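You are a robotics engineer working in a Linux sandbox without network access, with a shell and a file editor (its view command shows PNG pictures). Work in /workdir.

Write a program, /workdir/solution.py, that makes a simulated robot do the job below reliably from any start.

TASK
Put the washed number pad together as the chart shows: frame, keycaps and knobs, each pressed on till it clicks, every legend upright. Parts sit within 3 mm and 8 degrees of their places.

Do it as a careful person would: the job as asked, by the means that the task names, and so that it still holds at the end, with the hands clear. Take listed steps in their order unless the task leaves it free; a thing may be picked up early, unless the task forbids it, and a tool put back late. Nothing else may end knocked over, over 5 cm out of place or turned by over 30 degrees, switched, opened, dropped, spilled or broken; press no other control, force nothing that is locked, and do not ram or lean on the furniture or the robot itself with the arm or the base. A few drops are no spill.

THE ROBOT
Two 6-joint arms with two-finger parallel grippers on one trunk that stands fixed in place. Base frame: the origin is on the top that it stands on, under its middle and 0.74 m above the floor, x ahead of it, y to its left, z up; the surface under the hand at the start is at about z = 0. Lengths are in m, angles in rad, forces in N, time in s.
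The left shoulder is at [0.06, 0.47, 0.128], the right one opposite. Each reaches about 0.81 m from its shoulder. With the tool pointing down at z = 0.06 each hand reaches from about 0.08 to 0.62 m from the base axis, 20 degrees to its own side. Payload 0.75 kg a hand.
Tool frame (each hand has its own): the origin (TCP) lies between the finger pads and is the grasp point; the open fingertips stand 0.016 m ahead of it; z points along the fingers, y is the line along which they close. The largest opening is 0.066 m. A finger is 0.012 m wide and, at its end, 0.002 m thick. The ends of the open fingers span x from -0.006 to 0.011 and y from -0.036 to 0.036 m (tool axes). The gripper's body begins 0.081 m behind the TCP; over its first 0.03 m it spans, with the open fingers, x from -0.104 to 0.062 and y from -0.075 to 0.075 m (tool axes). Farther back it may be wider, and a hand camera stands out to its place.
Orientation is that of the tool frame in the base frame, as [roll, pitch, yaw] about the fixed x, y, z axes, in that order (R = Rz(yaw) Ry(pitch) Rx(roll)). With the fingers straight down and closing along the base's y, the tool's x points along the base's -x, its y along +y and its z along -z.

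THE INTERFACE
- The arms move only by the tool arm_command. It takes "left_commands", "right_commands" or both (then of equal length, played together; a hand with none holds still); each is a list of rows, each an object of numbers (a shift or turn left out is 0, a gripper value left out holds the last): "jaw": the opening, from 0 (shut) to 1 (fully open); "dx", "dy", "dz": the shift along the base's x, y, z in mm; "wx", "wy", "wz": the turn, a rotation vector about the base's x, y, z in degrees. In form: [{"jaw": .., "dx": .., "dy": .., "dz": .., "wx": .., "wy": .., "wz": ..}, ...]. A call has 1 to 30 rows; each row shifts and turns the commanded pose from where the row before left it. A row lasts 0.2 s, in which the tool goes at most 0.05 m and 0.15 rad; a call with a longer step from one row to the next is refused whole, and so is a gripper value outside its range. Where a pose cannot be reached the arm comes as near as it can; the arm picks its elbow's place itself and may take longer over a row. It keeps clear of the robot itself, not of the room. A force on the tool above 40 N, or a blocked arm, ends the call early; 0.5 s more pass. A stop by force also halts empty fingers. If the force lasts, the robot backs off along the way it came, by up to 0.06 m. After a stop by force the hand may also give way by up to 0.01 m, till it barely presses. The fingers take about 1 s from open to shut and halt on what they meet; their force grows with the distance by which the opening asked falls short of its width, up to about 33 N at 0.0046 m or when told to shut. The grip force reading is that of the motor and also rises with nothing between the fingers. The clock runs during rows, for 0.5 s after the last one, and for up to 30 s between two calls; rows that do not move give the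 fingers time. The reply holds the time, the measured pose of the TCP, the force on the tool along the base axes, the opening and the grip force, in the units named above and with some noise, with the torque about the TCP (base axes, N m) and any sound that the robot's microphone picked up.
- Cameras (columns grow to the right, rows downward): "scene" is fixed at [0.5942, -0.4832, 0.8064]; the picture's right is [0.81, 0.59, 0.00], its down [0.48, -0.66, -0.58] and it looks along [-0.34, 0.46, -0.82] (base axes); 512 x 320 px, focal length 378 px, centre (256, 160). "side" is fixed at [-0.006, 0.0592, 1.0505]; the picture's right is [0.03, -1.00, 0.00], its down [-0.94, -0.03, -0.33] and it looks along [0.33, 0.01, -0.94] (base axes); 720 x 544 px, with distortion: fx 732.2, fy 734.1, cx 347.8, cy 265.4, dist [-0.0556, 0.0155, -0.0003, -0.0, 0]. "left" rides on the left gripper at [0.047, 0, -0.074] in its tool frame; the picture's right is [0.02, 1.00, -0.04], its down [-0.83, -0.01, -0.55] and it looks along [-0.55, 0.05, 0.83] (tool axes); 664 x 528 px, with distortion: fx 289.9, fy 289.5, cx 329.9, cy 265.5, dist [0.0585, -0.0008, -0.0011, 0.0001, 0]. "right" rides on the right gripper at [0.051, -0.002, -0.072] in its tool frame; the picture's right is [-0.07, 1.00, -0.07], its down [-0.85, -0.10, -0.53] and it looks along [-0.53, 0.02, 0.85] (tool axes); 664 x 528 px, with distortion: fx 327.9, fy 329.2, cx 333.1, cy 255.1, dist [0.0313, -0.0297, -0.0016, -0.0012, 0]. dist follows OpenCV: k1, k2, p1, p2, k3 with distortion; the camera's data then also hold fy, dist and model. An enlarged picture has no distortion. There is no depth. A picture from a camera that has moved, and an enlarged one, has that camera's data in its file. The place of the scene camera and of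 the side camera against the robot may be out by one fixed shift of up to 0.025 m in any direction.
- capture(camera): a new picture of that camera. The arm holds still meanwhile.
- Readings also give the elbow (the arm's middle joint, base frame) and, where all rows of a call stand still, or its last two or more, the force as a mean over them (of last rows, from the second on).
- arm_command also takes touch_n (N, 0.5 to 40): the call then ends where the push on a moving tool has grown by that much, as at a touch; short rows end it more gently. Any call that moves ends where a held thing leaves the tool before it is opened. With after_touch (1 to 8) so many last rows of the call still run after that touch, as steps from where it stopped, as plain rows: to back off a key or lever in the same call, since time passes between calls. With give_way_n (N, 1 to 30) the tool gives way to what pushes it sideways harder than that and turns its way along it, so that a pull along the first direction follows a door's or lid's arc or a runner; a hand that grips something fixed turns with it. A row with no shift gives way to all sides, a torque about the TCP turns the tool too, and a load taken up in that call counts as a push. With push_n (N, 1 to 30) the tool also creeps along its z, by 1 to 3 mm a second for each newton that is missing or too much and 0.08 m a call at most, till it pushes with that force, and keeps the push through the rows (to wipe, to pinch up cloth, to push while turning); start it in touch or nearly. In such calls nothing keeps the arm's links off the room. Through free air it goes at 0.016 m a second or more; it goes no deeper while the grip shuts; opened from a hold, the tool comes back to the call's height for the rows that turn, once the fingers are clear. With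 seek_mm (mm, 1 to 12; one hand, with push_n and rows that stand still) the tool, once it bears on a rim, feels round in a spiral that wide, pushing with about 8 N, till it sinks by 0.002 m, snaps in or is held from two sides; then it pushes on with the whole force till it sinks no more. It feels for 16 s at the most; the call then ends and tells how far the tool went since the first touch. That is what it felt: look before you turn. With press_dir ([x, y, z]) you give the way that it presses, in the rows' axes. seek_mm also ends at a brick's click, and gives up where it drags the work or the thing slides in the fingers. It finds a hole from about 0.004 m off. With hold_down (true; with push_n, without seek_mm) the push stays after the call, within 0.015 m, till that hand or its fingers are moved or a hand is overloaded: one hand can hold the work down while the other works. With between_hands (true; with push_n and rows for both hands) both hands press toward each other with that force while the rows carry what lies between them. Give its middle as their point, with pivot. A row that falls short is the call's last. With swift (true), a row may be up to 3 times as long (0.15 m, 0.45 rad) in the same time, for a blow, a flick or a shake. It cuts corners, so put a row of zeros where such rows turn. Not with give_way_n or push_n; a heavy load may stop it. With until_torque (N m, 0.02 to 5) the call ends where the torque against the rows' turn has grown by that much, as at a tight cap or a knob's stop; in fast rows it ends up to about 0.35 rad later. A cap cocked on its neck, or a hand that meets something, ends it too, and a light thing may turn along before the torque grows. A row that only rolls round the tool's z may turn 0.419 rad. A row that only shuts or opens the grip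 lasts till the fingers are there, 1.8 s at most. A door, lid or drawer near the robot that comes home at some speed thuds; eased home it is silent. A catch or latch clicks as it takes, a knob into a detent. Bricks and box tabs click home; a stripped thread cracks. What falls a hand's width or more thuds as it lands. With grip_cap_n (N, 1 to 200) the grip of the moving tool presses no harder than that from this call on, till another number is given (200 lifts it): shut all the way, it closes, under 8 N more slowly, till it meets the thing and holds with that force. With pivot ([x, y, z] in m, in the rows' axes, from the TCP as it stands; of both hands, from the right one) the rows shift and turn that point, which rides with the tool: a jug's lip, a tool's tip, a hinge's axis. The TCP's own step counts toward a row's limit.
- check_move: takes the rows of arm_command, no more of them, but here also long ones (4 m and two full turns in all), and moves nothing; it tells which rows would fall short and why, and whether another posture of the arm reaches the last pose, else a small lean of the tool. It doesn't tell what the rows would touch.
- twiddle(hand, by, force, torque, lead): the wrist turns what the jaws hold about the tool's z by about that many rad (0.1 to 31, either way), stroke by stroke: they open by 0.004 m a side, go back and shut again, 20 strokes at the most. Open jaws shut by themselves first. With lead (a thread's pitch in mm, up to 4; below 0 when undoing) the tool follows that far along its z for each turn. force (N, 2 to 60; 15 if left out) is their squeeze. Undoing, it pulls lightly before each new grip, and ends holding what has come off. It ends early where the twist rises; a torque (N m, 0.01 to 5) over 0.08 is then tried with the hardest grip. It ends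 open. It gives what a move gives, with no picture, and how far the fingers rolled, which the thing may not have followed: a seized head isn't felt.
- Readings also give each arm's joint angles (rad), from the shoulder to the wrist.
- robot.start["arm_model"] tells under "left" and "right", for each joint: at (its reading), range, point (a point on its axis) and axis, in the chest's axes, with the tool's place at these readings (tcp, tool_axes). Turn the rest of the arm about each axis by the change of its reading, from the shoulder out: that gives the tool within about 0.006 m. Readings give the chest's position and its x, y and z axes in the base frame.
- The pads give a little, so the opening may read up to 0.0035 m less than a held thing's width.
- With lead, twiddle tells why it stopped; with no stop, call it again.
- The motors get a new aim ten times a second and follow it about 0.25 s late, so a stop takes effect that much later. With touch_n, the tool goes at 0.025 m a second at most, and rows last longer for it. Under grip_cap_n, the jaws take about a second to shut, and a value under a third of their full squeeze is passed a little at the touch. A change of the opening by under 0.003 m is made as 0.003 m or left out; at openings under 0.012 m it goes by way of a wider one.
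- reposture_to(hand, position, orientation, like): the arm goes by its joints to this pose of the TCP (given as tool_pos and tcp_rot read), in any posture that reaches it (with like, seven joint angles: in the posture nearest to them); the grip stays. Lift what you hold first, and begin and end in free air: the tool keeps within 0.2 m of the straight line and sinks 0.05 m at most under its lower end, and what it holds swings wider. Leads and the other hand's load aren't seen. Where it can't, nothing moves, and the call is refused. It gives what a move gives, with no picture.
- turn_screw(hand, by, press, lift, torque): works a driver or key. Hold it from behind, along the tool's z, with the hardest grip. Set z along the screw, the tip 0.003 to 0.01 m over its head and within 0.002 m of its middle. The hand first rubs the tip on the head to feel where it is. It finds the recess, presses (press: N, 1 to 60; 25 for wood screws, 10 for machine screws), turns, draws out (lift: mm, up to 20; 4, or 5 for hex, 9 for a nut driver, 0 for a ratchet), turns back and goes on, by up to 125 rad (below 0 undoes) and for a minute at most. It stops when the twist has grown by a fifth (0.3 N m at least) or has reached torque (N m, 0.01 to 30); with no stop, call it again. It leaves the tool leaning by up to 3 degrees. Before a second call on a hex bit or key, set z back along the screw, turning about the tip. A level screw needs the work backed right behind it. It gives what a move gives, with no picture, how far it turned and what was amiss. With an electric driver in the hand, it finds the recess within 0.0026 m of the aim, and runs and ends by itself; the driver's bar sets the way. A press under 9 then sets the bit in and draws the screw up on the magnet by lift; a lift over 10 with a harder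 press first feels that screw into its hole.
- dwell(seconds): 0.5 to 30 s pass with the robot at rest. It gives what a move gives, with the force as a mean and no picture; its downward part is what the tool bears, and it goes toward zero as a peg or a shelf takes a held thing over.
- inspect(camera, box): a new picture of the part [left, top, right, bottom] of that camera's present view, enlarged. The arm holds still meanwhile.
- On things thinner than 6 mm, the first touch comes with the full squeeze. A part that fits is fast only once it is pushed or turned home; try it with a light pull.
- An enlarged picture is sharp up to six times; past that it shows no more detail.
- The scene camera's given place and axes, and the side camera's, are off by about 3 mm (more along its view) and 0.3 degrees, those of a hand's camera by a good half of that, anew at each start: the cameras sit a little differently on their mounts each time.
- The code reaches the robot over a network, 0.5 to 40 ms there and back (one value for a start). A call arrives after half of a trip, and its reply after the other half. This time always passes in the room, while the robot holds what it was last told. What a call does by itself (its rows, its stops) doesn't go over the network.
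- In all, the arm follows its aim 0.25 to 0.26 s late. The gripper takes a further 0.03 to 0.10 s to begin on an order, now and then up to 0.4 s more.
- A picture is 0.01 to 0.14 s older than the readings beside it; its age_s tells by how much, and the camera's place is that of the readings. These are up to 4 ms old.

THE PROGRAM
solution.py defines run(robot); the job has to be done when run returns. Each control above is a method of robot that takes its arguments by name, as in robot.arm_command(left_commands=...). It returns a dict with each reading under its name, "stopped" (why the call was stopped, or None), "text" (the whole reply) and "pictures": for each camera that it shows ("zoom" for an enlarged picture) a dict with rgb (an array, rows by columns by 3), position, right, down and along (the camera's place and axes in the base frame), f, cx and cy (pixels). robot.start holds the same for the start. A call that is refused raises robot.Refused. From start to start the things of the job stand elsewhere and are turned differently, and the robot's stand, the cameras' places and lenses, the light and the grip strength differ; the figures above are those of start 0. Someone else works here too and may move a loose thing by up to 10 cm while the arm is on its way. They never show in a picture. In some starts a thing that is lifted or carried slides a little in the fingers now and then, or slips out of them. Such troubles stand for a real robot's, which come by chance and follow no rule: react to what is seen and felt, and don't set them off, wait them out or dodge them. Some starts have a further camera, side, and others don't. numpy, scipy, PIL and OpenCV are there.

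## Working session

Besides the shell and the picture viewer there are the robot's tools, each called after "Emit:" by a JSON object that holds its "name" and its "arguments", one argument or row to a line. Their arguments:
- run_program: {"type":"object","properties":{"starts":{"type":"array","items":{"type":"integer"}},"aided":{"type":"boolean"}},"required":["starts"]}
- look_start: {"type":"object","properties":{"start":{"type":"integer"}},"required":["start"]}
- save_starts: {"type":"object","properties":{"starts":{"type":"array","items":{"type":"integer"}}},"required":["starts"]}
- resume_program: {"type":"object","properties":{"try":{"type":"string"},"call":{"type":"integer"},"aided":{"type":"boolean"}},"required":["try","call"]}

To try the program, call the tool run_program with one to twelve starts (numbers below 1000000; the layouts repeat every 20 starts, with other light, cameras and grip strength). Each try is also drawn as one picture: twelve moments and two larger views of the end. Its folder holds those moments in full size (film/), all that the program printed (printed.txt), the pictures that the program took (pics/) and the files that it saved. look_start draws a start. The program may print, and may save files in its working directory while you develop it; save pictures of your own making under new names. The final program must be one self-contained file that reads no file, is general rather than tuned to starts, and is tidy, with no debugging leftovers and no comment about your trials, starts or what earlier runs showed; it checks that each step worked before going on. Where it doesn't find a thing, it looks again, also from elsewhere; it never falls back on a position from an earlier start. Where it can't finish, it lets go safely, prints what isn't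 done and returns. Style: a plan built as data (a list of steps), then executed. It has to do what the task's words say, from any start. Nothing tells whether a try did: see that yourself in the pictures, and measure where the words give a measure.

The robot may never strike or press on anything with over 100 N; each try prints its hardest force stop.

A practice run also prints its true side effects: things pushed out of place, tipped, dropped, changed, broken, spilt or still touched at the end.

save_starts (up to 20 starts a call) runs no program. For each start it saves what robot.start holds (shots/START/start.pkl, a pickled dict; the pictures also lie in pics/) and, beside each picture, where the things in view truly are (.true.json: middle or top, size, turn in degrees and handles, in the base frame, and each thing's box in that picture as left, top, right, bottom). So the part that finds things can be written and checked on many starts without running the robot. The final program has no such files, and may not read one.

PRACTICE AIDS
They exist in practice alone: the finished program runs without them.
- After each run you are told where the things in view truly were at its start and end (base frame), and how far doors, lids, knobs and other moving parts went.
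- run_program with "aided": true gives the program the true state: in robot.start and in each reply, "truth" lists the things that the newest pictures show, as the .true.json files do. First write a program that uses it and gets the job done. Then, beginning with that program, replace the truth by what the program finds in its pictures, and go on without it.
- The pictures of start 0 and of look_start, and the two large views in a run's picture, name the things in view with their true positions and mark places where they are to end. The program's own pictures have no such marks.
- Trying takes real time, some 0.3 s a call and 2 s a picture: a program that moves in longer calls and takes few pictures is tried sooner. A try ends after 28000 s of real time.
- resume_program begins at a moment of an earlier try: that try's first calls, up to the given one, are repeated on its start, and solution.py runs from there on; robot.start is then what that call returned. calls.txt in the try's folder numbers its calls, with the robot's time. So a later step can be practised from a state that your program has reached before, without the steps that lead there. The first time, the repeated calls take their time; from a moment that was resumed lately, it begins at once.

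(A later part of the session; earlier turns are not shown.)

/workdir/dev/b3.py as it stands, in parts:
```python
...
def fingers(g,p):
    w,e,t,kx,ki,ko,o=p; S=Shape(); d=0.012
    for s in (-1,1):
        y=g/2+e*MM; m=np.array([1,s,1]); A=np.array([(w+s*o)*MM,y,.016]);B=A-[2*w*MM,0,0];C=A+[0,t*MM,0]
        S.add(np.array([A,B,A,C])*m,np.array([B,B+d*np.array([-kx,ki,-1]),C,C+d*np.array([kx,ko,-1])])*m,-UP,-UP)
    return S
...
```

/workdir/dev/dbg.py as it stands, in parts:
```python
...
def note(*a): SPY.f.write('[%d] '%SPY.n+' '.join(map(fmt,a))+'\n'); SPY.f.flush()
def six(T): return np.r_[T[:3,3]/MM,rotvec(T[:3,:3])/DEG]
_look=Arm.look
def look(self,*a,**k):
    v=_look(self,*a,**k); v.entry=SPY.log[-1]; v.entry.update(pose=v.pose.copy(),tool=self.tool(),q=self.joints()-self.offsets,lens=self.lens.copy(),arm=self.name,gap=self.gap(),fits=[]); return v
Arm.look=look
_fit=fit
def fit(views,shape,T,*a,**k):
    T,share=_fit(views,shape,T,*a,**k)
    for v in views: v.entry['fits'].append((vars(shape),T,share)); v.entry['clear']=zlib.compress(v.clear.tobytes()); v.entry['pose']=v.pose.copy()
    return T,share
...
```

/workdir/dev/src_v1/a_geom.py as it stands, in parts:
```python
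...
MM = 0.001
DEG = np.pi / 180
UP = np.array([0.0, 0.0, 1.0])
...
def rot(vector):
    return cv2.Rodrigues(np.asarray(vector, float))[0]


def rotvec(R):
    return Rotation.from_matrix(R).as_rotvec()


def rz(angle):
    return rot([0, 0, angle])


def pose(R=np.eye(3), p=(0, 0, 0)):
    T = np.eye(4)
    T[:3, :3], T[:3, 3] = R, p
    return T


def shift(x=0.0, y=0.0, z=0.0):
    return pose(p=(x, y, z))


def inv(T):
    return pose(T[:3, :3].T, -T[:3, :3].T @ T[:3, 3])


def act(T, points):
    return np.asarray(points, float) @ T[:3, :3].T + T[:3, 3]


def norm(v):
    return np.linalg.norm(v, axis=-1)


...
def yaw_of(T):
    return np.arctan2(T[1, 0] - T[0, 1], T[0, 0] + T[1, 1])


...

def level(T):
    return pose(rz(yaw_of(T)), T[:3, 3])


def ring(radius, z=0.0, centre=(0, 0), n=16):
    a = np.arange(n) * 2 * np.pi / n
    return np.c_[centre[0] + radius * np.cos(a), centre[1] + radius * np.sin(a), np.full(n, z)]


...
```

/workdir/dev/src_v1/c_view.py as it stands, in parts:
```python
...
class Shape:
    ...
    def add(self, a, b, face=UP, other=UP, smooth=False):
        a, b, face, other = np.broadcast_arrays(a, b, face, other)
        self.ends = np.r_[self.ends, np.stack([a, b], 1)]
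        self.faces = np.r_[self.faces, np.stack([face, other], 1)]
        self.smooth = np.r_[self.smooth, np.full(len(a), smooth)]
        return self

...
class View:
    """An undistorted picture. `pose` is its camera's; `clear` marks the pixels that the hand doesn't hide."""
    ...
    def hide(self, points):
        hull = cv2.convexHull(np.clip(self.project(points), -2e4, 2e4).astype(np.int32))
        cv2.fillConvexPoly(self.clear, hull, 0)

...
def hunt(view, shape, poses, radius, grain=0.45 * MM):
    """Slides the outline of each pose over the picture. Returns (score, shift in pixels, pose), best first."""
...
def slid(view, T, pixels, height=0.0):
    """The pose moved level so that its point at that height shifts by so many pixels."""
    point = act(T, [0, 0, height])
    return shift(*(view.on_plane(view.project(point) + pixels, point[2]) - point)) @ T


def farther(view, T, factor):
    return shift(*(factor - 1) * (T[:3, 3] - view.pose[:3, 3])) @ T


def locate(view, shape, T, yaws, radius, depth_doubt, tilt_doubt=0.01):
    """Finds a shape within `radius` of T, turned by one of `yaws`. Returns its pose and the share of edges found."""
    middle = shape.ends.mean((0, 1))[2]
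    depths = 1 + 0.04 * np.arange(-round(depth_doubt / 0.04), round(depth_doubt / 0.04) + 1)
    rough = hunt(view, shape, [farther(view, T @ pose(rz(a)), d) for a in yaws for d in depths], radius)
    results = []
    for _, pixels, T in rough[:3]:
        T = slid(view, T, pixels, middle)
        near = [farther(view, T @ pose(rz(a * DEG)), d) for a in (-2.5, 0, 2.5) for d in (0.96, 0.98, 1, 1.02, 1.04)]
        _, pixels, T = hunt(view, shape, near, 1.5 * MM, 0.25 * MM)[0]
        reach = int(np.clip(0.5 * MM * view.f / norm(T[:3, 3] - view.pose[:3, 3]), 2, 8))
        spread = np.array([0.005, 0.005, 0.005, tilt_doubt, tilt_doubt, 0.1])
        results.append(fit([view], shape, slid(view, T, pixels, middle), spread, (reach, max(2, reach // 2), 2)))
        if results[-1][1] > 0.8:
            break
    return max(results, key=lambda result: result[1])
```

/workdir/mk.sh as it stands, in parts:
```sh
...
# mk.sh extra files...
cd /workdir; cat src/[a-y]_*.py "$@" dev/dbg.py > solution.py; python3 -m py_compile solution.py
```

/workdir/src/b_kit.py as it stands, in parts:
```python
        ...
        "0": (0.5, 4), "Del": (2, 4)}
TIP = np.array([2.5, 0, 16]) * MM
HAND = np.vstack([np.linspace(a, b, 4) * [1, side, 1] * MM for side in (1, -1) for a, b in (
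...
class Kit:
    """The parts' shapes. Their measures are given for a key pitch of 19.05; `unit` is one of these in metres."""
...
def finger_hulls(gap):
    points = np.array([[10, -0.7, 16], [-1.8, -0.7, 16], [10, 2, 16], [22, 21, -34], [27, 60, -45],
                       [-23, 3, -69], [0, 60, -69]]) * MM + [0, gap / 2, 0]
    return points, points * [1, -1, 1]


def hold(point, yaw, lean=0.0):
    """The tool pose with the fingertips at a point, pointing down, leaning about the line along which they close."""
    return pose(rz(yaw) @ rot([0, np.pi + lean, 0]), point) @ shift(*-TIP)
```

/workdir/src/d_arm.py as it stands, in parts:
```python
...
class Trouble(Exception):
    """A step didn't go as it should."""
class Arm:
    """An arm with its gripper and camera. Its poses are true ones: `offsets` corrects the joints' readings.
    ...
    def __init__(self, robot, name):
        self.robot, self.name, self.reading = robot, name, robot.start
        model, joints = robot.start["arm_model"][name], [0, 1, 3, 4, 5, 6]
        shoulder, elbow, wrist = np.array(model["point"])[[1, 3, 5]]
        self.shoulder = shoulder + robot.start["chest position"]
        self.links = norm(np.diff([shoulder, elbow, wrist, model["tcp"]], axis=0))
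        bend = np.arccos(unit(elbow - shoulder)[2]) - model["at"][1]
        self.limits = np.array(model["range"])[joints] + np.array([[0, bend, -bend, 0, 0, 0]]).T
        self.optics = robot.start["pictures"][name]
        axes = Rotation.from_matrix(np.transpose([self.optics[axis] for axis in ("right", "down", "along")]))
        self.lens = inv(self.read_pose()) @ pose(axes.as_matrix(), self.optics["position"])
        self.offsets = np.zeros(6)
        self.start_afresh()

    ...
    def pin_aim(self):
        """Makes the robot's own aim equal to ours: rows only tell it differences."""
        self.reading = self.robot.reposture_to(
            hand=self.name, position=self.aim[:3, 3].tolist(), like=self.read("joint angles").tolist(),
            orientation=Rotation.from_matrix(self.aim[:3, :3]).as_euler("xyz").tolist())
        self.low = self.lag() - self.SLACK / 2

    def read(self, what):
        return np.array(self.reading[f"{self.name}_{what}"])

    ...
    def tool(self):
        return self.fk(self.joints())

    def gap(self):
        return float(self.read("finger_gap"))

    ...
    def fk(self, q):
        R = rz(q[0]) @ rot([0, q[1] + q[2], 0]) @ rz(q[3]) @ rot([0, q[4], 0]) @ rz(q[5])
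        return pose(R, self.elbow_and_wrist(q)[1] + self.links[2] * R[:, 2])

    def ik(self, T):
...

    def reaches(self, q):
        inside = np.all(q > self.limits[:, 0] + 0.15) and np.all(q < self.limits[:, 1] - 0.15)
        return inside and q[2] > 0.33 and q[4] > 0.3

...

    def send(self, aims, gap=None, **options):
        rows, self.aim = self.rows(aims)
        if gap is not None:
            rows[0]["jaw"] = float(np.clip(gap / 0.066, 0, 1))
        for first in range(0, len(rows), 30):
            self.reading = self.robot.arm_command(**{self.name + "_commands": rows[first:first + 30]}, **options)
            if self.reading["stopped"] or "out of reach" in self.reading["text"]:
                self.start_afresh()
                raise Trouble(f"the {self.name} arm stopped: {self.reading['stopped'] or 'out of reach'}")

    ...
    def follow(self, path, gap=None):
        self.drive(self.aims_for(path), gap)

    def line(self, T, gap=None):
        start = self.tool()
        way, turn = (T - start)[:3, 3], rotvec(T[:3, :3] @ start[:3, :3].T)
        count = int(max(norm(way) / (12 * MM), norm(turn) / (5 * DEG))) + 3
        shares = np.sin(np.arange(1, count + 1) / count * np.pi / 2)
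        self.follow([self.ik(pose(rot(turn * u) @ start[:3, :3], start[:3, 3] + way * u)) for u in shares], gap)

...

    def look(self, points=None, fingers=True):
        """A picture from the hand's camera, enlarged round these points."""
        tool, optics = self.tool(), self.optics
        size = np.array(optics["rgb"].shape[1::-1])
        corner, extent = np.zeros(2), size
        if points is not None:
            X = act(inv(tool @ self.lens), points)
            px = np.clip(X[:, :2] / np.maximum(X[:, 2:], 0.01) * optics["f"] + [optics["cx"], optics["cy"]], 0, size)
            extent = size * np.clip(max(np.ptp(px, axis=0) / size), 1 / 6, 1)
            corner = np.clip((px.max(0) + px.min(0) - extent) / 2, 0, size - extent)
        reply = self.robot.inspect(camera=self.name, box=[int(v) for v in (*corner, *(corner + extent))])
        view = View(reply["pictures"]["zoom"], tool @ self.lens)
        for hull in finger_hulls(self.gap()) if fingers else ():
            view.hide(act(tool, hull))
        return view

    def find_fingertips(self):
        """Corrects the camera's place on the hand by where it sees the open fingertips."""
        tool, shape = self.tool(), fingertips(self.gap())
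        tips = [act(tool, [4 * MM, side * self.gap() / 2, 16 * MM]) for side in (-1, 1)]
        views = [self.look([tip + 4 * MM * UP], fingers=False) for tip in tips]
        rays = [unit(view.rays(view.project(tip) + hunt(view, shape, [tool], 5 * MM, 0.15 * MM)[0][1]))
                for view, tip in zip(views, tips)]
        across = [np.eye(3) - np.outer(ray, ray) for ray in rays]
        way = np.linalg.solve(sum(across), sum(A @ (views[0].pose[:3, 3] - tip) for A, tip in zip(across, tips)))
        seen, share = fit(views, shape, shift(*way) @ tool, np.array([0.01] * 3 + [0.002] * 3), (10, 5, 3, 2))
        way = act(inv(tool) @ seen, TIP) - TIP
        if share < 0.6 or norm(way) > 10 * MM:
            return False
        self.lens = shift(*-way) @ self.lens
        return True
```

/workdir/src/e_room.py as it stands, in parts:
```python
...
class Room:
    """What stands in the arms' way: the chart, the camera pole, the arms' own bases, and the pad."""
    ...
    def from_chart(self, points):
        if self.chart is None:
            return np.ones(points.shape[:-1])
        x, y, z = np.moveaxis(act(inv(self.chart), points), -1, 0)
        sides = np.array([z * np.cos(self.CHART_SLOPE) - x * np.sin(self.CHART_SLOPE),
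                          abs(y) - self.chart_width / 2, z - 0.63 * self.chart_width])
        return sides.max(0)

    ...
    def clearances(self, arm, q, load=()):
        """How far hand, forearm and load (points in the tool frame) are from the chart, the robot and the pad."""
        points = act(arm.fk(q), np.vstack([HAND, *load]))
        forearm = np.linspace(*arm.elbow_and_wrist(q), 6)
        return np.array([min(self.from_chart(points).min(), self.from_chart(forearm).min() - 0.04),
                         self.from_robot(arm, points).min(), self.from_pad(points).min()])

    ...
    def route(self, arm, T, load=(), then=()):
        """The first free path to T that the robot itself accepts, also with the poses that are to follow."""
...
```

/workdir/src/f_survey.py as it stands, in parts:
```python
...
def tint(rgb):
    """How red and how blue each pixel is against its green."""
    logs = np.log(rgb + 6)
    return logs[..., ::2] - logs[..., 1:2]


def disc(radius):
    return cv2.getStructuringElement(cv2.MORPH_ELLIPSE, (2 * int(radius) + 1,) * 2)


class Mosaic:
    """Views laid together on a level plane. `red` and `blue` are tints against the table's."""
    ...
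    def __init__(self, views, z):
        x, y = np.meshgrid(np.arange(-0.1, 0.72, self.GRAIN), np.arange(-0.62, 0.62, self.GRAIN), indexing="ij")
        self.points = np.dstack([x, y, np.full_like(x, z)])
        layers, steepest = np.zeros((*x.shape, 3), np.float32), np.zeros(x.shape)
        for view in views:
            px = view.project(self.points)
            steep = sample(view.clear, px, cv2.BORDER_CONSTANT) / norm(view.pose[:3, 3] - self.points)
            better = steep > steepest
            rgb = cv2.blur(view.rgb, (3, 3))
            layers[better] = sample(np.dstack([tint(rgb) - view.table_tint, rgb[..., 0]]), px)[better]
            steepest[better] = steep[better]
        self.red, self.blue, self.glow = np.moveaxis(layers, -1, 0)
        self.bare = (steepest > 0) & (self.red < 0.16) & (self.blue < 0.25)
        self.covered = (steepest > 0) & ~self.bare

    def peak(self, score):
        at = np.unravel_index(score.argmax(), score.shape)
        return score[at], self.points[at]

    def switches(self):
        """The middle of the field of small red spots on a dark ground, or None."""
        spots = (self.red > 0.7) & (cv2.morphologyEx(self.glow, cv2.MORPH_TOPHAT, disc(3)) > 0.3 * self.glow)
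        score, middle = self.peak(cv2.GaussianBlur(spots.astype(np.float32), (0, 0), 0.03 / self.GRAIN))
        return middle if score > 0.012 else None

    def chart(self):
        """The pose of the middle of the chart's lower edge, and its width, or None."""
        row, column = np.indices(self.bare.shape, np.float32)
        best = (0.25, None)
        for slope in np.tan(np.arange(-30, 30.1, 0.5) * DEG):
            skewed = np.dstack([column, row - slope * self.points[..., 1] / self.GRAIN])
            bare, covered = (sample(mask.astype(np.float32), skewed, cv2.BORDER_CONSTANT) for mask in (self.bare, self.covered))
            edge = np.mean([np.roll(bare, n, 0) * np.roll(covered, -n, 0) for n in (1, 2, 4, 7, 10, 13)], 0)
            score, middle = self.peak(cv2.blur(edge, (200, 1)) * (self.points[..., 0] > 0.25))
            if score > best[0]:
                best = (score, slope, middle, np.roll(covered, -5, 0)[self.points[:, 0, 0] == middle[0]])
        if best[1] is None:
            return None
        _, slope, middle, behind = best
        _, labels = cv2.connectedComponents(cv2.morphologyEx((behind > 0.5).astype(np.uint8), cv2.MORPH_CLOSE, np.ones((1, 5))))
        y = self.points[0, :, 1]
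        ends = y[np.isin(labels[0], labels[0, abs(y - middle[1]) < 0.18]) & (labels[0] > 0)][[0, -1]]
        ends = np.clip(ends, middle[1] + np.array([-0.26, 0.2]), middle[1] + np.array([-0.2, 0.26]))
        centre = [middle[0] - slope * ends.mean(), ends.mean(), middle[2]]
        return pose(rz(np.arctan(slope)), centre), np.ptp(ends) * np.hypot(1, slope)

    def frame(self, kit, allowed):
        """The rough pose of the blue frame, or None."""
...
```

View /workdir/v/m.png

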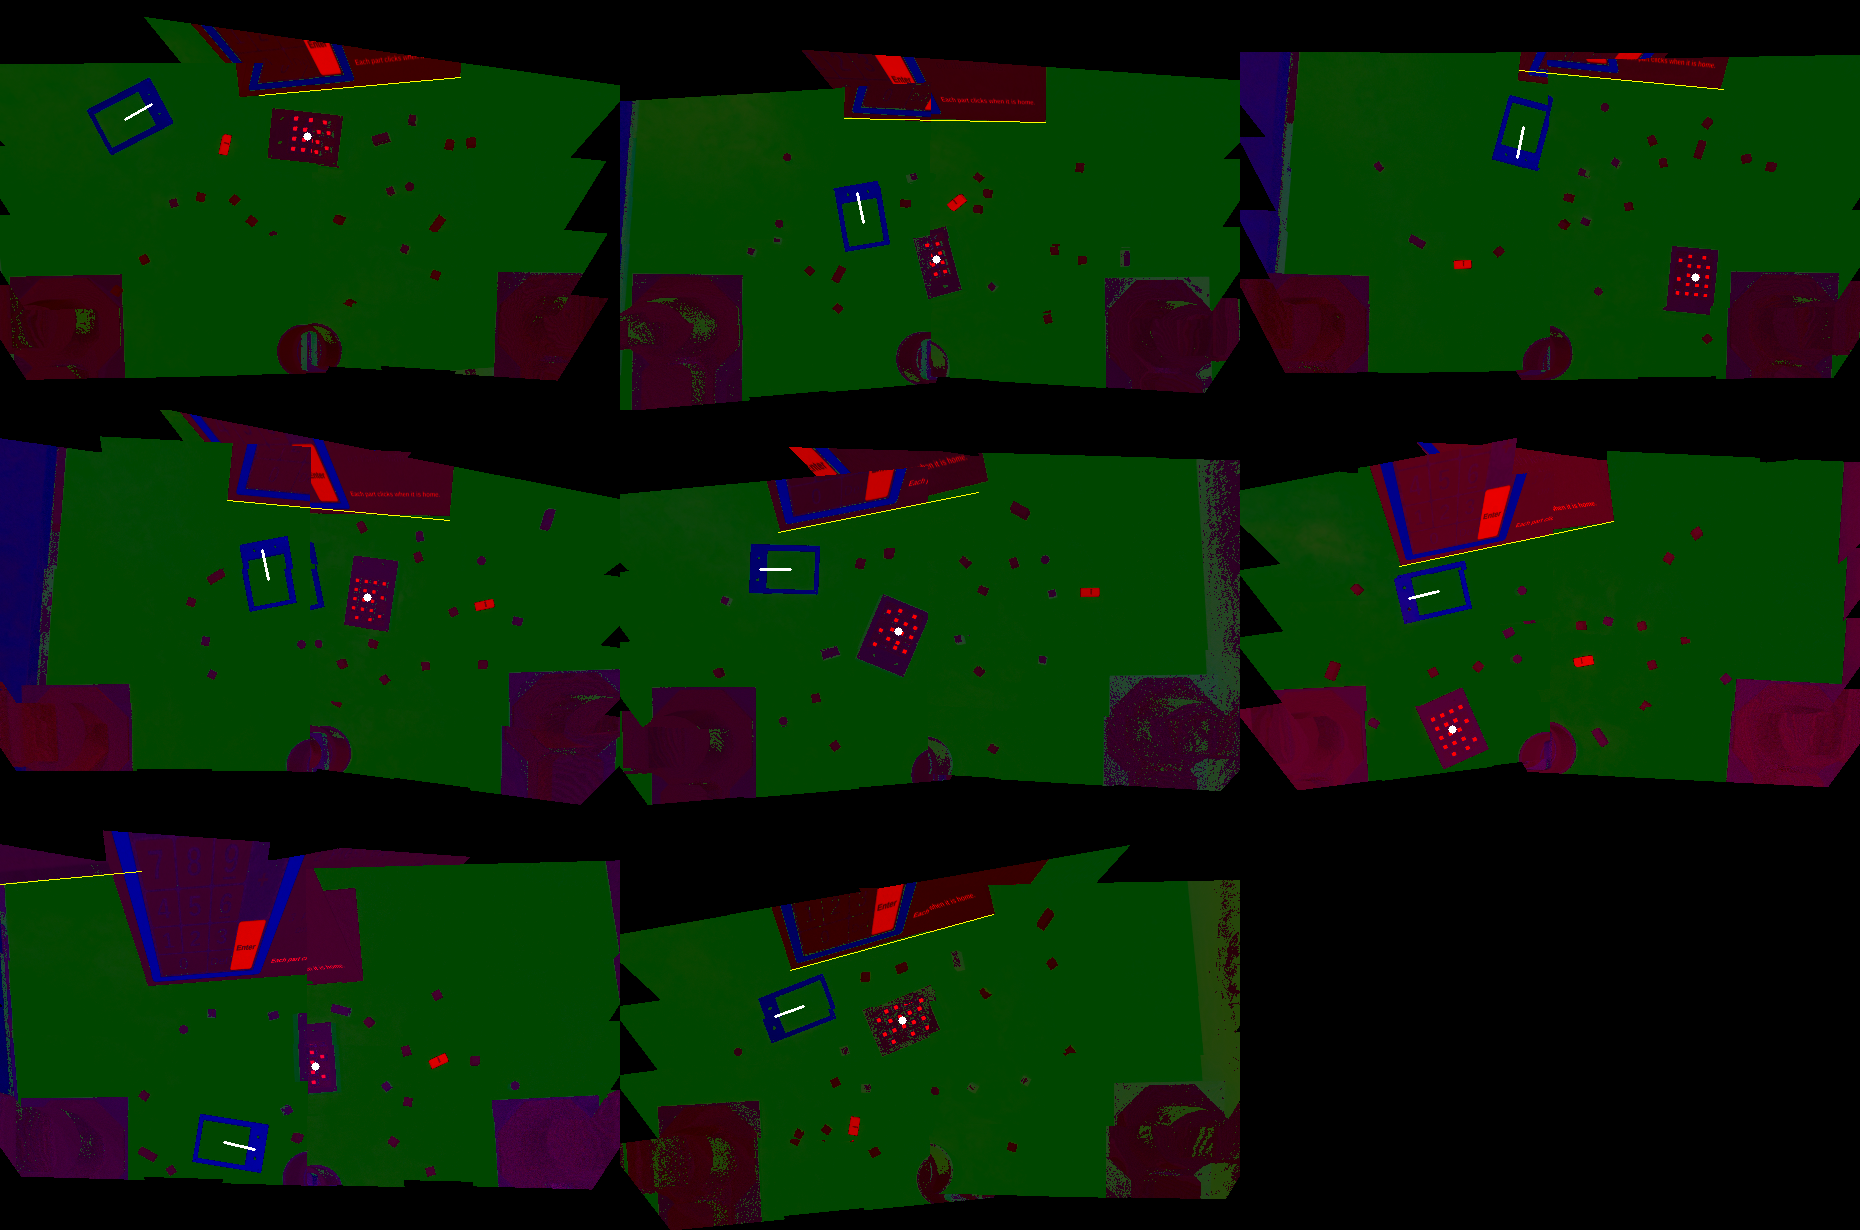

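```bash
cd /workdir && python3 - <<'E'
s=open('src/f_survey.py').read()
s=s.replace("(self.red < 0.16) & (self.blue < 0.25)","(self.red + self.blue < 0.17) & (self.red < 0.3)")
s=s.replace('''            score, middle = self.peak(cv2.blur(edge, (200, 1)) * (self.points[..., 0] > 0.25))
''','''            score, middle = self.peak(cv2.blur(edge, (200, 1), borderType=cv2.BORDER_CONSTANT) * before_print)
''')
s=s.replace('''        best = (0.25, None)
''','''        before_print = np.roll(cv2.blur((self.red > 0.7).astype(np.float32), (60, 50)), -25, 0) > 0.02
        before_print = (0.6 + 0.4 * before_print) * (self.points[..., 0] > 0.25)
        best = (0.2, None)
''')
s=s.replace('''        """The middle of the field of small red spots on a dark ground, or None."""''','''        """How plainly a field of small red spots on a dark ground shows, and its middle."""''')
s=s.replace('''        score, middle = self.peak(cv2.GaussianBlur(spots.astype(np.float32), (0, 0), 0.03 / self.GRAIN))
        return middle if score > 0.012 else None
''','''        return self.peak(cv2.GaussianBlur(spots.astype(np.float32), (0, 0), 0.03 / self.GRAIN))
''')
open('src/f_survey.py','w').write(s)

s=open('src/d_arm.py').read()
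a=s.index('    def reaches'); b=s.index('    def send')
s=s[:a]+'''    def reaches(self, q, reserve=1.0):
        inside = np.all(q > self.limits[:, 0] + 0.15 * reserve) and np.all(q < self.limits[:, 1] - 0.15 * reserve)
        return inside and q[2] > 0.36 * reserve and q[4] > 0.3 * reserve

    def rows(self, aims, split=True):
        """The rows that lead through these aims, and the aim that they end at."""
        rows, at = [], self.aim
        for aim in aims:
            step = np.r_[(aim - at)[:3, 3] / MM, rotvec(aim[:3, :3] @ at[:3, :3].T) / DEG]
            count = split * int(max(norm(step[:3]) / 48, norm(step[3:]) / 8.4)) + 1
            step = np.round(step / count, 1)
            rows += [dict(zip(("dx", "dy", "dz", "wx", "wy", "wz"), step.tolist())) for _ in range(count)]
            at = pose(rot(step[3:] * DEG * count) @ at[:3, :3], at[:3, 3] + step[:3] * MM * count)
        return rows, at

    def accepts(self, path):
        """Asks the robot whether it can go through these joint angles."""
        picks = np.unique(np.round(np.linspace(0, len(path) - 1, 28)).astype(int))
        rows, _ = self.rows([self.fk(path[i] - self.offsets) for i in picks], split=False)
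        return "short" not in self.robot.check_move(**{self.name + "_commands": rows})["text"]

'''+s[b:]
a=s.index('    def look'); b=s.index('    def find_fingertips')
s=s[:a]+'''    def picture(self, corner, share, gap):
        """An enlarged part of the camera's view, given in shares of the whole, with fingers at that gap masked."""
        size = np.array(self.optics["rgb"].shape[1::-1])
        box = [int(v) for v in (*(size * corner), *(size * np.add(corner, share)))]
        view = View(self.robot.inspect(camera=self.name, box=box)["pictures"]["zoom"], self.tool() @ self.lens)
        view.arm, view.joints = self, self.joints() - self.offsets
        for hull in () if gap is None else finger_hulls(gap):
            view.hide(act(self.tool(), hull))
        return view

    def look(self, points, squeeze=0.0):
        """A picture enlarged round these points. `squeeze` is how far the pads give; None leaves the fingers in."""
        size = np.array(self.optics["rgb"].shape[1::-1])
        X = act(inv(self.tool() @ self.lens), points)
        px = X[:, :2] / np.maximum(X[:, 2:], 0.01) * self.optics["f"] + [self.optics["cx"], self.optics["cy"]]
        px = np.clip(px / size, 0, [1, 0.6])
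        share = np.clip(np.ptp(px, axis=0).max(), 1 / 6, 1)
        corner = np.clip((px.max(0) + px.min(0) - share) / 2, 0, 1 - share)
        return self.picture(corner, share, None if squeeze is None else self.gap() + squeeze)

    def look_round(self):
        """Three pictures side by side, of all that shows in front of the fingers."""
        return [self.picture((left, 0), 0.37, self.gap()) for left in (0, 0.315, 0.63)]

'''+s[b:]
s=s.replace("fingers=False)","None)")
s=s.replace("        self.offsets = np.zeros(6)\n","        self.offsets, self.table_tint = np.zeros(6), np.zeros(2)\n")
open('src/d_arm.py','w').write(s)
s=open('src/f_survey.py').read().replace("view.table_tint","view.arm.table_tint"); open('src/f_survey.py','w').write(s)
s=open('dev/dbg.py').read().replace("_look=Arm.look","_look=Arm.picture").replace("Arm.look=look","Arm.picture=look"); open('dev/dbg.py','w').write(s)
s=open('src/c_view.py').read()
a=s.index('def locate')
s=s[:a]+'''def locate(view, shape, T, yaws, radius, depth_doubt=0.0, tilt_doubt=0.01):
    """Finds a shape within `radius` of T, turned by one of `yaws`. Returns its pose and the share of edges found."""
    middle, size = shape.ends.mean((0, 1))[2], norm(shape.ends).max()
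    depths = 1 + 0.04 * np.arange(-round(depth_doubt / 0.04), round(depth_doubt / 0.04) + 1)
    grain = np.clip(radius / 30, 0.45 * MM, max(size / 70, 0.6 * MM))
    rough = hunt(view, shape, [farther(view, turned(T, a), d) for a in yaws for d in depths], radius, grain)
    results = []
    for _, pixels, T in rough[:3]:
        T = slid(view, T, pixels, middle)
        near = [farther(view, turned(T, a * DEG), d) for a in (-2, 0, 2) for d in (0.96, 0.98, 1, 1.02, 1.04)]
        _, pixels, T = hunt(view, shape, near, 3 * grain, 0.6 * grain)[0]
        reach = int(np.clip((0.4 * MM + size / 80) * view.f / norm(T[:3, 3] - view.pose[:3, 3]), 2, 9))
        spread = np.array([0.005, 0.005, 0.005, tilt_doubt, tilt_doubt, 0.1])
        results.append(fit([view], shape, slid(view, T, pixels, middle), spread, (reach, max(2, reach // 2), 2)))
        if results[-1][1] > 0.8:
            break
    return max(results, key=lambda result: result[1])


'''
open('src/c_view.py','w').write(s)
s=open('src/a_geom.py').read()
s=s.replace("def level(T):","def turned(T, angle):\n    return pose(rz(angle) @ T[:3, :3], T[:3, 3])\n\n\ndef level(T):")
open('src/a_geom.py','w').write(s)
E
cat > src/g_bench.py <<'E'
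# ---------------------------------------------------------------- the bench: where things are

class Bench:
    """Both arms, the room, and what is known of the pad and the loose parts."""

    LOOKOUTS = [(0.2, 0), (0.34, 0), (0.36, -27), (0.05, 0)]

    def __init__(self, robot):
        self.arms = [Arm(robot, "left"), Arm(robot, "right")]
        self.room, self.kit = Room(), Kit(0.97 * MM)
        self.parked = set()

    def move(self, arm, T, gap=None, load=()):
        path = self.room.route(arm, T, load)
        if path is None:
            raise Trouble(f"the {arm.name} arm has no free way")
        arm.follow(path, gap)

    def park(self, arm):
        if arm not in self.parked:
            self.move(arm, hold([0.3, arm.shoulder[1] * 1.1, 0.22], 0), WIDE)
            self.parked.add(arm)

    def use(self, arm):
        self.park(self.arms[arm is self.arms[0]])
        self.parked.discard(arm)

    def lookout(self, arm, x, lean, aside=0.24):
        return hold([x, np.sign(arm.shoulder[1]) * aside, 0.27], 0, lean * DEG)

    def wake(self):
        for arm in self.arms:
            arm.line(self.lookout(arm, *self.LOOKOUTS[0]), WIDE)
            arm.pin_aim()
            for aside in (0.15, 0.3, 0.2):
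                if arm.find_fingertips():
                    break
                arm.line(self.lookout(arm, 0.3, 0, aside))

    def overview(self, aside=0.24):
        """Pictures of the whole table, by both arms."""
        views = []
        for arm in self.arms:
            self.use(arm)
            own = []
            for x, lean in self.LOOKOUTS:
                self.move(arm, self.lookout(arm, x, lean, aside), WIDE)
                own += arm.look_round()
            arm.table_tint = np.median(np.vstack([tint(v.rgb[::8, ::8][v.clear[::8, ::8] > 0]) for v in own]), 0)
            views += own
        return views

    def peer(self, arm, point, distance, yaw=None, margin=0.02):
        """Brings the camera to that distance from a point, as nearly over it as the arm can. Tells whether it could."""
        self.use(arm)
        heading = np.arctan2(*(point - arm.shoulder)[1::-1])
        yaw = -arm.joints()[5] if yaw is None else yaw
        options = [(tilt + 0.3 * abs(turn), way, tilt * DEG, turn * DEG) for way in (heading, 0, heading + np.pi)
                   for tilt in (0, 12, 24, 36, 48, 60) for turn in (0, 25, -25, 60, -60, 120, -120, 180)]
        for _, way, tilt, turn in sorted(options):
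            R = rz(way) @ rot([0, -tilt, 0]) @ rz(heading + yaw + turn - way) @ rot([0, np.pi, 0])
            T = pose(R, point) @ shift(*-arm.lens[:3, 3]) @ shift(0.14 * distance, 0, -distance)
            q = arm.ik(T)
            if arm.reaches(q) and self.room.clearances(arm, q)[:2].min() > margin:
                path = self.room.route(arm, T)
                if path:
                    arm.follow(path, WIDE)
                    return True
        return False

    def spot_pad(self, views):
        """Finds the bare pad from above, to a centimetre or two."""
        spots = {arm: Mosaic([v for v in views if v.arm is arm], 0.025).switches() for arm in self.arms}
        middle = max(spots.values(), key=lambda spot: spot[0])[1] - 0.007 * UP
        for arm in sorted(self.arms, key=lambda arm: norm(arm.shoulder - middle)):
            if self.peer(arm, middle, 0.33, 0, 0.04):
                view = arm.look(middle + ring(0.12))
                pad, share = locate(view, self.kit.pad(), shift(*middle), np.arange(0, 360, 5) * DEG, 0.06, 0.05)
                if share > 0.6:
                    return level(pad)
        return None

    def calibrate(self):
        """Looks at the pad from many sides, and solves for the joints' offsets and the pad's pose and size."""
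        sights, pad = [], self.room.pad
        for number, arm in enumerate(self.arms):
            guess, doubt = pad, 0.04
            for distance, yaw in ((0.26, 0), (0.2, -80), (0.17, -150), (0.15, 0), (0.17, 75), (0.2, 150)):
                if self.peer(arm, pad[:3, 3], distance, yaw * DEG, 0.04):
                    view = arm.look(act(guess, ring(0.075 + doubt, 0, (0, 0.012))))
                    seen, share = locate(view, self.kit.pad(), guess, np.arange(-16, 17, 4) * DEG, doubt, 0.04, 0.06)
                    if share > 0.7:
                        sights.append((number, view.joints, inv(view.pose) @ seen))
                        guess, doubt = seen, 0.025
        if len(sights) < 4:
            raise Trouble("the pad doesn't show clearly")

        def misses(x):
            truth = pad @ pose(rz(x[15]), x[12:15])
            found = [x[:12] / np.tile([0.004, 0.005, 0.005, 0.02, 0.02, 0.1], 2)]
            for number, joints, seen in sights:
                arm = self.arms[number]
                camera = arm.fk(joints + x[6 * number:6 * number + 6]) @ arm.lens
                off = inv(truth) @ camera @ pose(seen[:3, :3], seen[:3, 3] * (1 + x[16]))
                found += [off[:3, 3] / (0.4 * MM), rotvec(off[:3, :3]) / 0.003]
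            return np.concatenate(found)

        x = least_squares(misses, np.zeros(17), loss="soft_l1", x_scale="jac").x
        self.arms[0].offsets, self.arms[1].offsets = x[:6], x[6:12]
        self.kit = Kit(self.kit.unit * (1 + x[16]))
        self.room.pad = pad @ pose(rz(x[15]), x[12:15])
        self.room.table = self.room.pad[2, 3] - 21.3 * self.kit.unit

    def find_chart(self, views):
        chart = Mosaic(views, self.room.table).chart()
        if chart:
            self.room.chart, self.room.chart_width = chart

    def survey(self):
        self.wake()
        for aside in (0.24, 0.15, 0.3):
            views = self.overview(aside)
            self.find_chart(views)
            self.room.pad = self.spot_pad(views)
            if self.room.pad is not None:
                break
        else:
            raise Trouble("the pad isn't to be seen")
        self.calibrate()
        for view in views:
            view.pose = view.arm.fk(view.joints + view.arm.offsets) @ view.arm.lens
        self.find_chart(views)
        return views


E
sed -i 's/^TIP = np.array/WIDE = 66 * MM\nTIP = np.array/' src/b_kit.py; sed -i 's#gap / 0.066#gap / WIDE#' src/d_arm.py
cat >> dev/dbg.py <<'E'
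_ls=least_squares
def least_squares(*a,**k):
    r=_ls(*a,**k); note('cal',r.x[:12]/DEG,r.x[12:15]/MM,r.x[15]/DEG,r.x[16]*100,'n',(len(r.fun)-12)//6,'rms',r.fun[12:].reshape(-1,6).std(0)); return r
_locate=locate
def locate(view,shape,T,*a,**k):
    P,s=_locate(view,shape,T,*a,**k)
    if SPY.tag!='quiet': note('   loc',len(shape.ends),s,six(inv(T)@P))
    return P,s
E
cat > dev/x5.py <<'E'
def run(robot):
    B=Bench(robot); V=B.survey(); u=B.kit.unit
    for v in V: v.entry.update(pose=v.pose.copy(),tag='tile',tint=v.arm.table_tint,unit=u,table=B.room.table,room=dict(vars(B.room)))
    print('pad',act(B.room.pad,[0,12*u,0]).round(4),round(yaw_of(B.room.pad)/DEG,1),'s %.4f table %.4f'%(u/MM,B.room.table),'chart',B.room.chart[:2,3].round(3),round(B.room.chart_width,3))
    M=Mosaic(V,B.room.table+.008); ok=(B.room.from_chart(M.points)>0); F=M.frame(B.kit,ok)
    n,lab,st,c=cv2.connectedComponentsWithStats(cv2.morphologyEx((M.covered&ok).astype(np.uint8),cv2.MORPH_OPEN,disc(1)))
    P=[M.points[int(y+.5),int(x+.5)] for (x,y),s in zip(c,st) if 40<s[4]<300]; P=[p for p in P if abs(p[1])<.48]; note(len(P))
    robot.tag='frame'; arm=B.arms[0]
    for d,y in ((.24,0),(.18,1.5),(.15,-1.5),(.13,0)):
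        if B.peer(arm,act(F,[0,.012,0]),d,y): arm.look(act(F,ring(.09,0,(0,.012)))).entry['at']=F
    robot.tag='part'
    for p in sorted(P,key=lambda p:-p[1]):
        arm=B.arms[int(p[1]<0)]
        try:
            if B.peer(arm,p,.13): arm.look(p+ring(.024)).entry['at']=p
            else: note('no vantage',p/MM)
        except Trouble as e: note(e,p/MM)
    for a in B.arms: B.park(a)
E
bash mk.sh dev/x5.py
```

```text
(no output)
```

Emit:
{"name": "run_program", "arguments": {
  "starts": [0,5,14,18]
}}

```text
start 0: the program ran to its end; ended at 172 s after 168 calls; force stops 0; side effects: none; picture: runs/011_start0/film.png
truly, at the start (base frame, m): number pad middle [0.43, 0.009, 0.019], turned -7.0 degrees; top frame middle [0.482, 0.345, 0.004], turned -153.0 degrees; num lock keycap middle [0.47, -0.195, 0.006], turned -10.0 degrees; divide keycap middle [0.313, 0.26, 0.006], turned 16.0 degrees; times keycap middle [0.332, -0.15, 0.006], turned -154.0 degrees; minus keycap middle [0.211, -0.18, 0.006], turned 72.0 degrees; seven keycap middle [0.422, -0.269, 0.006], turned -101.0 degrees; eight keycap middle [0.274, -0.046, 0.006], turned 155.0 degrees; nine keycap middle [0.323, 0.206, 0.006], turned 76.0 degrees; plus keycap middle [0.432, -0.133, 0.006], turned -164.0 degrees; four keycap middle [0.135, 0.372, 0.006], turned -36.0 degrees; five keycap middle [0.426, -0.311, 0.006], turned 9.0 degrees; six keycap middle [0.099, -0.069, 0.006], turned 157.0 degrees; one keycap middle [0.16, -0.241, 0.006], turned -111.0 degrees; two keycap middle [0.273, 0.105, 0.006], turned -130.0 degrees; three keycap middle [0.316, 0.139, 0.006], turned 134.0 degrees
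truly, at the end (base frame, m): number pad middle [0.43, 0.009, 0.019], turned -7.0 degrees; top frame middle [0.482, 0.345, 0.004], turned -153.0 degrees; num lock keycap middle [0.47, -0.195, 0.006], turned -10.0 degrees; divide keycap middle [0.313, 0.26, 0.006], turned 16.0 degrees; times keycap middle [0.332, -0.15, 0.006], turned -154.0 degrees; minus keycap middle [0.211, -0.18, 0.006], turned 72.0 degrees; seven keycap middle [0.422, -0.269, 0.006], turned -101.0 degrees; eight keycap middle [0.274, -0.046, 0.006], turned 155.0 degrees; nine keycap middle [0.323, 0.206, 0.006], turned 76.0 degrees; plus keycap middle [0.432, -0.133, 0.006], turned -164.0 degrees; four keycap middle [0.135, 0.372, 0.006], turned -36.0 degrees; five keycap middle [0.426, -0.311, 0.006], turned 9.0 degrees; six keycap middle [0.099, -0.069, 0.006], turned 157.0 degrees; one keycap middle [0.16, -0.241, 0.006], turned -111.0 degrees; two keycap middle [0.273, 0.105, 0.006], turned -130.0 degrees; three keycap middle [0.316, 0.139, 0.006], turned 134.0 degrees
pad [0.4339 0.0074 0.0192] -7.1 s 0.9935 table -0.0019 chart [ 0.543 -0.082] 0.418

start 5: the program ran to its end; ended at 182 s after 171 calls; force stops 0; side effects: none; picture: runs/011_start5/film.png
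truly, at the start (base frame, m): number pad middle [0.147, -0.284, 0.012], turned 86.0 degrees; top frame middle [0.459, 0.055, -0.003], turned 76.0 degrees; num lock keycap middle [0.362, -0.067, -0.001], turned -22.0 degrees; divide keycap middle [0.383, -0.133, -0.001], turned 146.0 degrees; times keycap middle [0.385, 0.343, -0.001], turned 123.0 degrees; minus keycap middle [0.266, -0.066, -0.001], turned -27.0 degrees; seven keycap middle [0.428, -0.205, -0.001], turned -159.0 degrees; eight keycap middle [0.377, -0.442, -0.001], turned -12.0 degrees; nine keycap middle [0.033, -0.324, -0.001], turned 129.0 degrees; plus keycap middle [0.239, 0.269, -0.001], turned 152.0 degrees; four keycap middle [0.384, -0.227, -0.001], turned -78.0 degrees; five keycap middle [0.297, -0.154, -0.001], turned -78.0 degrees; six keycap middle [0.258, -0.021, -0.001], turned 53.0 degrees; one keycap middle [0.393, -0.392, -0.001], turned 101.0 degrees; two keycap middle [0.222, 0.104, -0.001], turned 39.0 degrees; three keycap middle [0.312, -0.031, -0.001], turned -104.0 degrees
truly, at the end (base frame, m): number pad middle [0.147, -0.284, 0.012], turned 86.0 degrees; top frame middle [0.459, 0.055, -0.003], turned 76.0 degrees; num lock keycap middle [0.362, -0.067, -0.001], turned -22.0 degrees; divide keycap middle [0.383, -0.133, -0.001], turned 146.0 degrees; times keycap middle [0.385, 0.343, -0.001], turned 123.0 degrees; minus keycap middle [0.266, -0.066, -0.001], turned -27.0 degrees; seven keycap middle [0.428, -0.205, -0.001], turned -159.0 degrees; eight keycap middle [0.377, -0.442, -0.001], turned -12.0 degrees; nine keycap middle [0.033, -0.324, -0.001], turned 129.0 degrees; plus keycap middle [0.239, 0.269, -0.001], turned 152.0 degrees; four keycap middle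 [0.384, -0.227, -0.001], turned -78.0 degrees; five keycap middle [0.297, -0.154, -0.001], turned -78.0 degrees; six keycap middle [0.258, -0.021, -0.001], turned 53.0 degrees; one keycap middle [0.393, -0.392, -0.001], turned 101.0 degrees; two keycap middle [0.222, 0.104, -0.001], turned 39.0 degrees; three keycap middle [0.312, -0.031, -0.001], turned -104.0 degrees
pad [ 0.1481 -0.2841  0.013 ] 85.7 s 0.9453 table -0.0071 chart [ 0.554 -0.139] 0.412

start 14: the program ran to its end; ended at 174 s after 169 calls; force stops 1, the hardest at 49 N; side effects: none; picture: runs/011_start14/film.png
truly, at the start (base frame, m): number pad middle [0.072, 0.191, 0.012], turned -68.0 degrees; top frame middle [0.35, 0.226, -0.003], turned 10.0 degrees; num lock keycap middle [0.274, -0.099, -0.001], turned -105.0 degrees; divide keycap middle [0.166, -0.343, -0.001], turned 135.0 degrees; times keycap middle [0.089, 0.346, -0.001], turned -34.0 degrees; minus keycap middle [0.261, 0.068, -0.001], turned 24.0 degrees; seven keycap middle [0.262, -0.043, -0.001], turned -84.0 degrees; eight keycap middle [0.101, -0.183, -0.001], turned 149.0 degrees; nine keycap middle [0.242, -0.257, -0.001], turned -74.0 degrees; plus keycap middle [0.03, -0.101, -0.001], turned 125.0 degrees; four keycap middle [0.406, -0.229, -0.001], turned -30.0 degrees; five keycap middle [0.269, -0.17, -0.001], turned 108.0 degrees; six keycap middle [0.195, 0.133, -0.001], turned 139.0 degrees; one keycap middle [0.187, -0.192, -0.001], turned -68.0 degrees; two keycap middle [0.188, 0.226, -0.001], turned 22.0 degrees; three keycap middle [0.456, -0.282, -0.001], turned 37.0 degrees
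truly, at the end (base frame, m): number pad middle [0.072, 0.191, 0.012], turned -68.0 degrees; top frame middle [0.35, 0.226, -0.003], turned 10.0 degrees; num lock keycap middle [0.274, -0.099, -0.001], turned -105.0 degrees; divide keycap middle [0.166, -0.343, -0.001], turned 135.0 degrees; times keycap middle [0.089, 0.346, -0.001], turned -34.0 degrees; minus keycap middle [0.261, 0.068, -0.001], turned 24.0 degrees; seven keycap middle [0.262, -0.043, -0.001], turned -84.0 degrees; eight keycap middle [0.101, -0.183, -0.001], turned 149.0 degrees; nine keycap middle [0.242, -0.257, -0.001], turned -74.0 degrees; plus keycap middle [0.03, -0.101, -0.001], turned 125.0 degrees; four keycap middle [0.406, -0.229, -0.001], turned -30.0 degrees; five keycap middle [0.269, -0.17, -0.001], turned 108.0 degrees; six keycap middle [0.195, 0.133, -0.001], turned 139.0 degrees; one keycap middle [0.187, -0.192, -0.001], turned -68.0 degrees; two keycap middle [0.188, 0.226, -0.001], turned 22.0 degrees; three keycap middle [0.456, -0.282, -0.001], turned 37.0 degrees
pad [0.0683 0.1939 0.0146] -69.3 s 1.0009 table -0.0067 chart [0.432 0.092] 0.404

start 18: the program ran to its end; ended at 179 s after 168 calls; force stops 0; side effects: none; picture: runs/011_start18/film.png
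truly, at the start (base frame, m): number pad middle [0.263, -0.015, 0.017], turned -88.0 degrees; top frame middle [0.071, 0.159, 0.002], turned 170.0 degrees; num lock keycap middle [0.333, 0.196, 0.004], turned -4.0 degrees; divide keycap middle [0.204, -0.155, 0.004], turned 125.0 degrees; times keycap middle [0.138, 0.048, 0.004], turned 31.0 degrees; minus keycap middle [0.328, 0.074, 0.004], turned 14.0 degrees; seven keycap middle [0.172, -0.195, 0.004], turned -102.0 degrees; eight keycap middle [0.081, 0.026, 0.004], turned -110.0 degrees; nine keycap middle [0.274, -0.196, 0.004], turned -76.0 degrees; plus keycap middle [0.358, -0.072, 0.004], turned 163.0 degrees; four keycap middle [0.031, -0.231, 0.004], turned -168.0 degrees; five keycap middle [0.248, -0.333, 0.004], turned 88.0 degrees; six keycap middle [0.019, 0.277, 0.004], turned 122.0 degrees; one keycap middle [0.332, -0.125, 0.004], turned 126.0 degrees; two keycap middle [0.17, 0.33, 0.004], turned 54.0 degrees; three keycap middle [0.094, -0.16, 0.004], turned 142.0 degrees
truly, at the end (base frame, m): number pad middle [0.263, -0.015, 0.017], turned -88.0 degrees; top frame middle [0.071, 0.159, 0.002], turned 170.0 degrees; num lock keycap middle [0.333, 0.196, 0.004], turned -4.0 degrees; divide keycap middle [0.204, -0.155, 0.004], turned 125.0 degrees; times keycap middle [0.138, 0.048, 0.004], turned 31.0 degrees; minus keycap middle [0.328, 0.074, 0.004], turned 14.0 degrees; seven keycap middle [0.172, -0.195, 0.004], turned -102.0 degrees; eight keycap middle [0.081, 0.026, 0.004], turned -110.0 degrees; nine keycap middle [0.274, -0.196, 0.004], turned -76.0 degrees; plus keycap middle [0.358, -0.072, 0.004], turned 163.0 degrees; four keycap middle [0.031, -0.231, 0.004], turned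 -168.0 degrees; five keycap middle [0.248, -0.333, 0.004], turned 88.0 degrees; six keycap middle [0.019, 0.277, 0.004], turned 122.0 degrees; one keycap middle [0.332, -0.125, 0.004], turned 126.0 degrees; two keycap middle [0.17, 0.33, 0.004], turned 54.0 degrees; three keycap middle [0.094, -0.16, 0.004], turned 142.0 degrees
pad [ 0.2637 -0.014   0.0144] -88.1 s 0.9842 table -0.0065 chart [0.403 0.112] 0.425
```

```bash
cd /workdir; cat runs/011_start5/notes.txt; grep -hv "loc " runs/011_start{0,14,18}/notes.txt | cut -c1-260
```

```text
[55]    loc 76 0.99 [6.0 2.5 -17.1 -0.6 0.2 84.8]
[60]    loc 76 0.92 [-6.6 12.0 6.6 -0.1 0.2 -0.7]
[63]    loc 76 0.86 [0.3 -0.4 0.9 -0.4 -0.1 0.4]
[66]    loc 76 0.88 [0.9 0.3 1.2 -0.5 0.0 0.2]
[69]    loc 76 0.87 [0.7 -1.3 0.6 0.2 0.1 0.1]
[72]    loc 76 0.96 [0.7 2.0 -0.7 0.4 -0.1 -0.4]
[75]    loc 76 0.94 [-1.0 -0.5 -1.0 0.3 0.0 0.0]
[80]    loc 76 0.94 [-0.1 3.2 2.9 -0.4 1.1 0.4]
[83]    loc 76 0.94 [-0.9 2.9 1.9 -1.2 -0.4 0.3]
[86]    loc 76 0.92 [0.4 1.3 1.0 0.5 -0.2 0.0]
[89]    loc 76 0.99 [0.5 1.1 1.7 -0.3 0.5 0.5]
[92]    loc 76 0.86 [1.0 -1.5 -0.5 0.0 -0.4 -0.2]
[95]    loc 76 0.86 [-1.1 -1.4 -1.4 0.0 -0.1 -0.2]
[95] cal [-0.0 -0.2 0.2 0.5 0.3 -1.6 -1.1 -0.5 0.1 1.6 0.5 -1.6] [-0.5 10.6 12.1] 0.84 -2.55 n 12 rms [1.2 1.5 1.1 2.1 1.2 0.8]
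[95] 20
[163] no vantage [612.0 -356.0 0.9]
[171] real 137.06 cpu 14.42
[95] cal [0.5 -0.1 0.2 -1.5 -1.2 1.9 -0.8 -0.1 0.1 1.8 -0.8 -1.0] [3.9 -12.1 -0.8] -1.33 2.42 n 12 rms [1.2 1.2 1.5 1.8 1.5 0.6]
[95] 19
[163] no vantage [616.0 -288.0 6.1]
[168] real 129.83 cpu 14.19
[92] cal [-0.1 -0.5 -0.0 -1.8 0.0 3.7 -0.9 -0.1 0.1 3.6 -0.2 -2.6] [-3.2 -13.1 -7.0] -3.57 3.18 n 11 rms [0.7 1.3 0.9 3.5 1.8 1.6]
[92] 21
[111]    arm_command stopped in row 16 (left hand): the force on the tool passed its limit at 49 N (the readings are from after the stop); the commanded pose is now the measured one ['stops so far: 1, the hardest at 49 N', 'stopped in row 16 (left hand): the f
[111] the left arm stopped: stopped in row 16 (left hand): the force on the tool passed its limit at 49 N (the readings are from after the stop); the commanded pose is now the measured one [642.0 420.0 1.3]
[113]    arm_command None ['stops so far: 1, the hardest at 49 N']
[116]    arm_command None ['stops so far: 1, the hardest at 49 N']
[119]    arm_command None ['stops so far: 1, the hardest at 49 N']
[122]    arm_command None ['stops so far: 1, the hardest at 49 N']
[125]    arm_command None ['stops so far: 1, the hardest at 49 N']
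[128]    arm_command None ['stops so far: 1, the hardest at 49 N']
[131]    arm_command None ['stops so far: 1, the hardest at 49 N']
[134]    arm_command None ['stops so far: 1, the hardest at 49 N']
[136]    arm_command None ['stops so far: 1, the hardest at 49 N']
[139]    arm_command None ['stops so far: 1, the hardest at 49 N']
[142]    arm_command None ['stops so far: 1, the hardest at 49 N']
[143] no vantage [552.0 -98.0 1.3]
[145]    arm_command None ['stops so far: 1, the hardest at 49 N']
[148]    arm_command None ['stops so far: 1, the hardest at 49 N']
[151]    arm_command None ['stops so far: 1, the hardest at 49 N']
[154]    arm_command None ['stops so far: 1, the hardest at 49 N']
[157]    arm_command None ['stops so far: 1, the hardest at 49 N']
[160]    arm_command None ['stops so far: 1, the hardest at 49 N']
[163]    arm_command None ['stops so far: 1, the hardest at 49 N']
[166]    arm_command None ['stops so far: 1, the hardest at 49 N']
[169]    arm_command None ['stops so far: 1, the hardest at 49 N']
[169] real 136.14 cpu 13.88
[95] cal [-0.1 0.5 -0.0 0.1 -0.2 0.9 0.7 0.7 -0.1 -1.8 -1.1 3.3] [-6.0 10.7 -5.1] -3.03 1.47 n 12 rms [1.1 1.0 1.0 2.2 1.8 0.5]
[95] 20
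[131] no vantage [80.0 26.0 1.5]
[136] no vantage [554.0 -92.0 1.5]
[168] real 135.16 cpu 13.78
```

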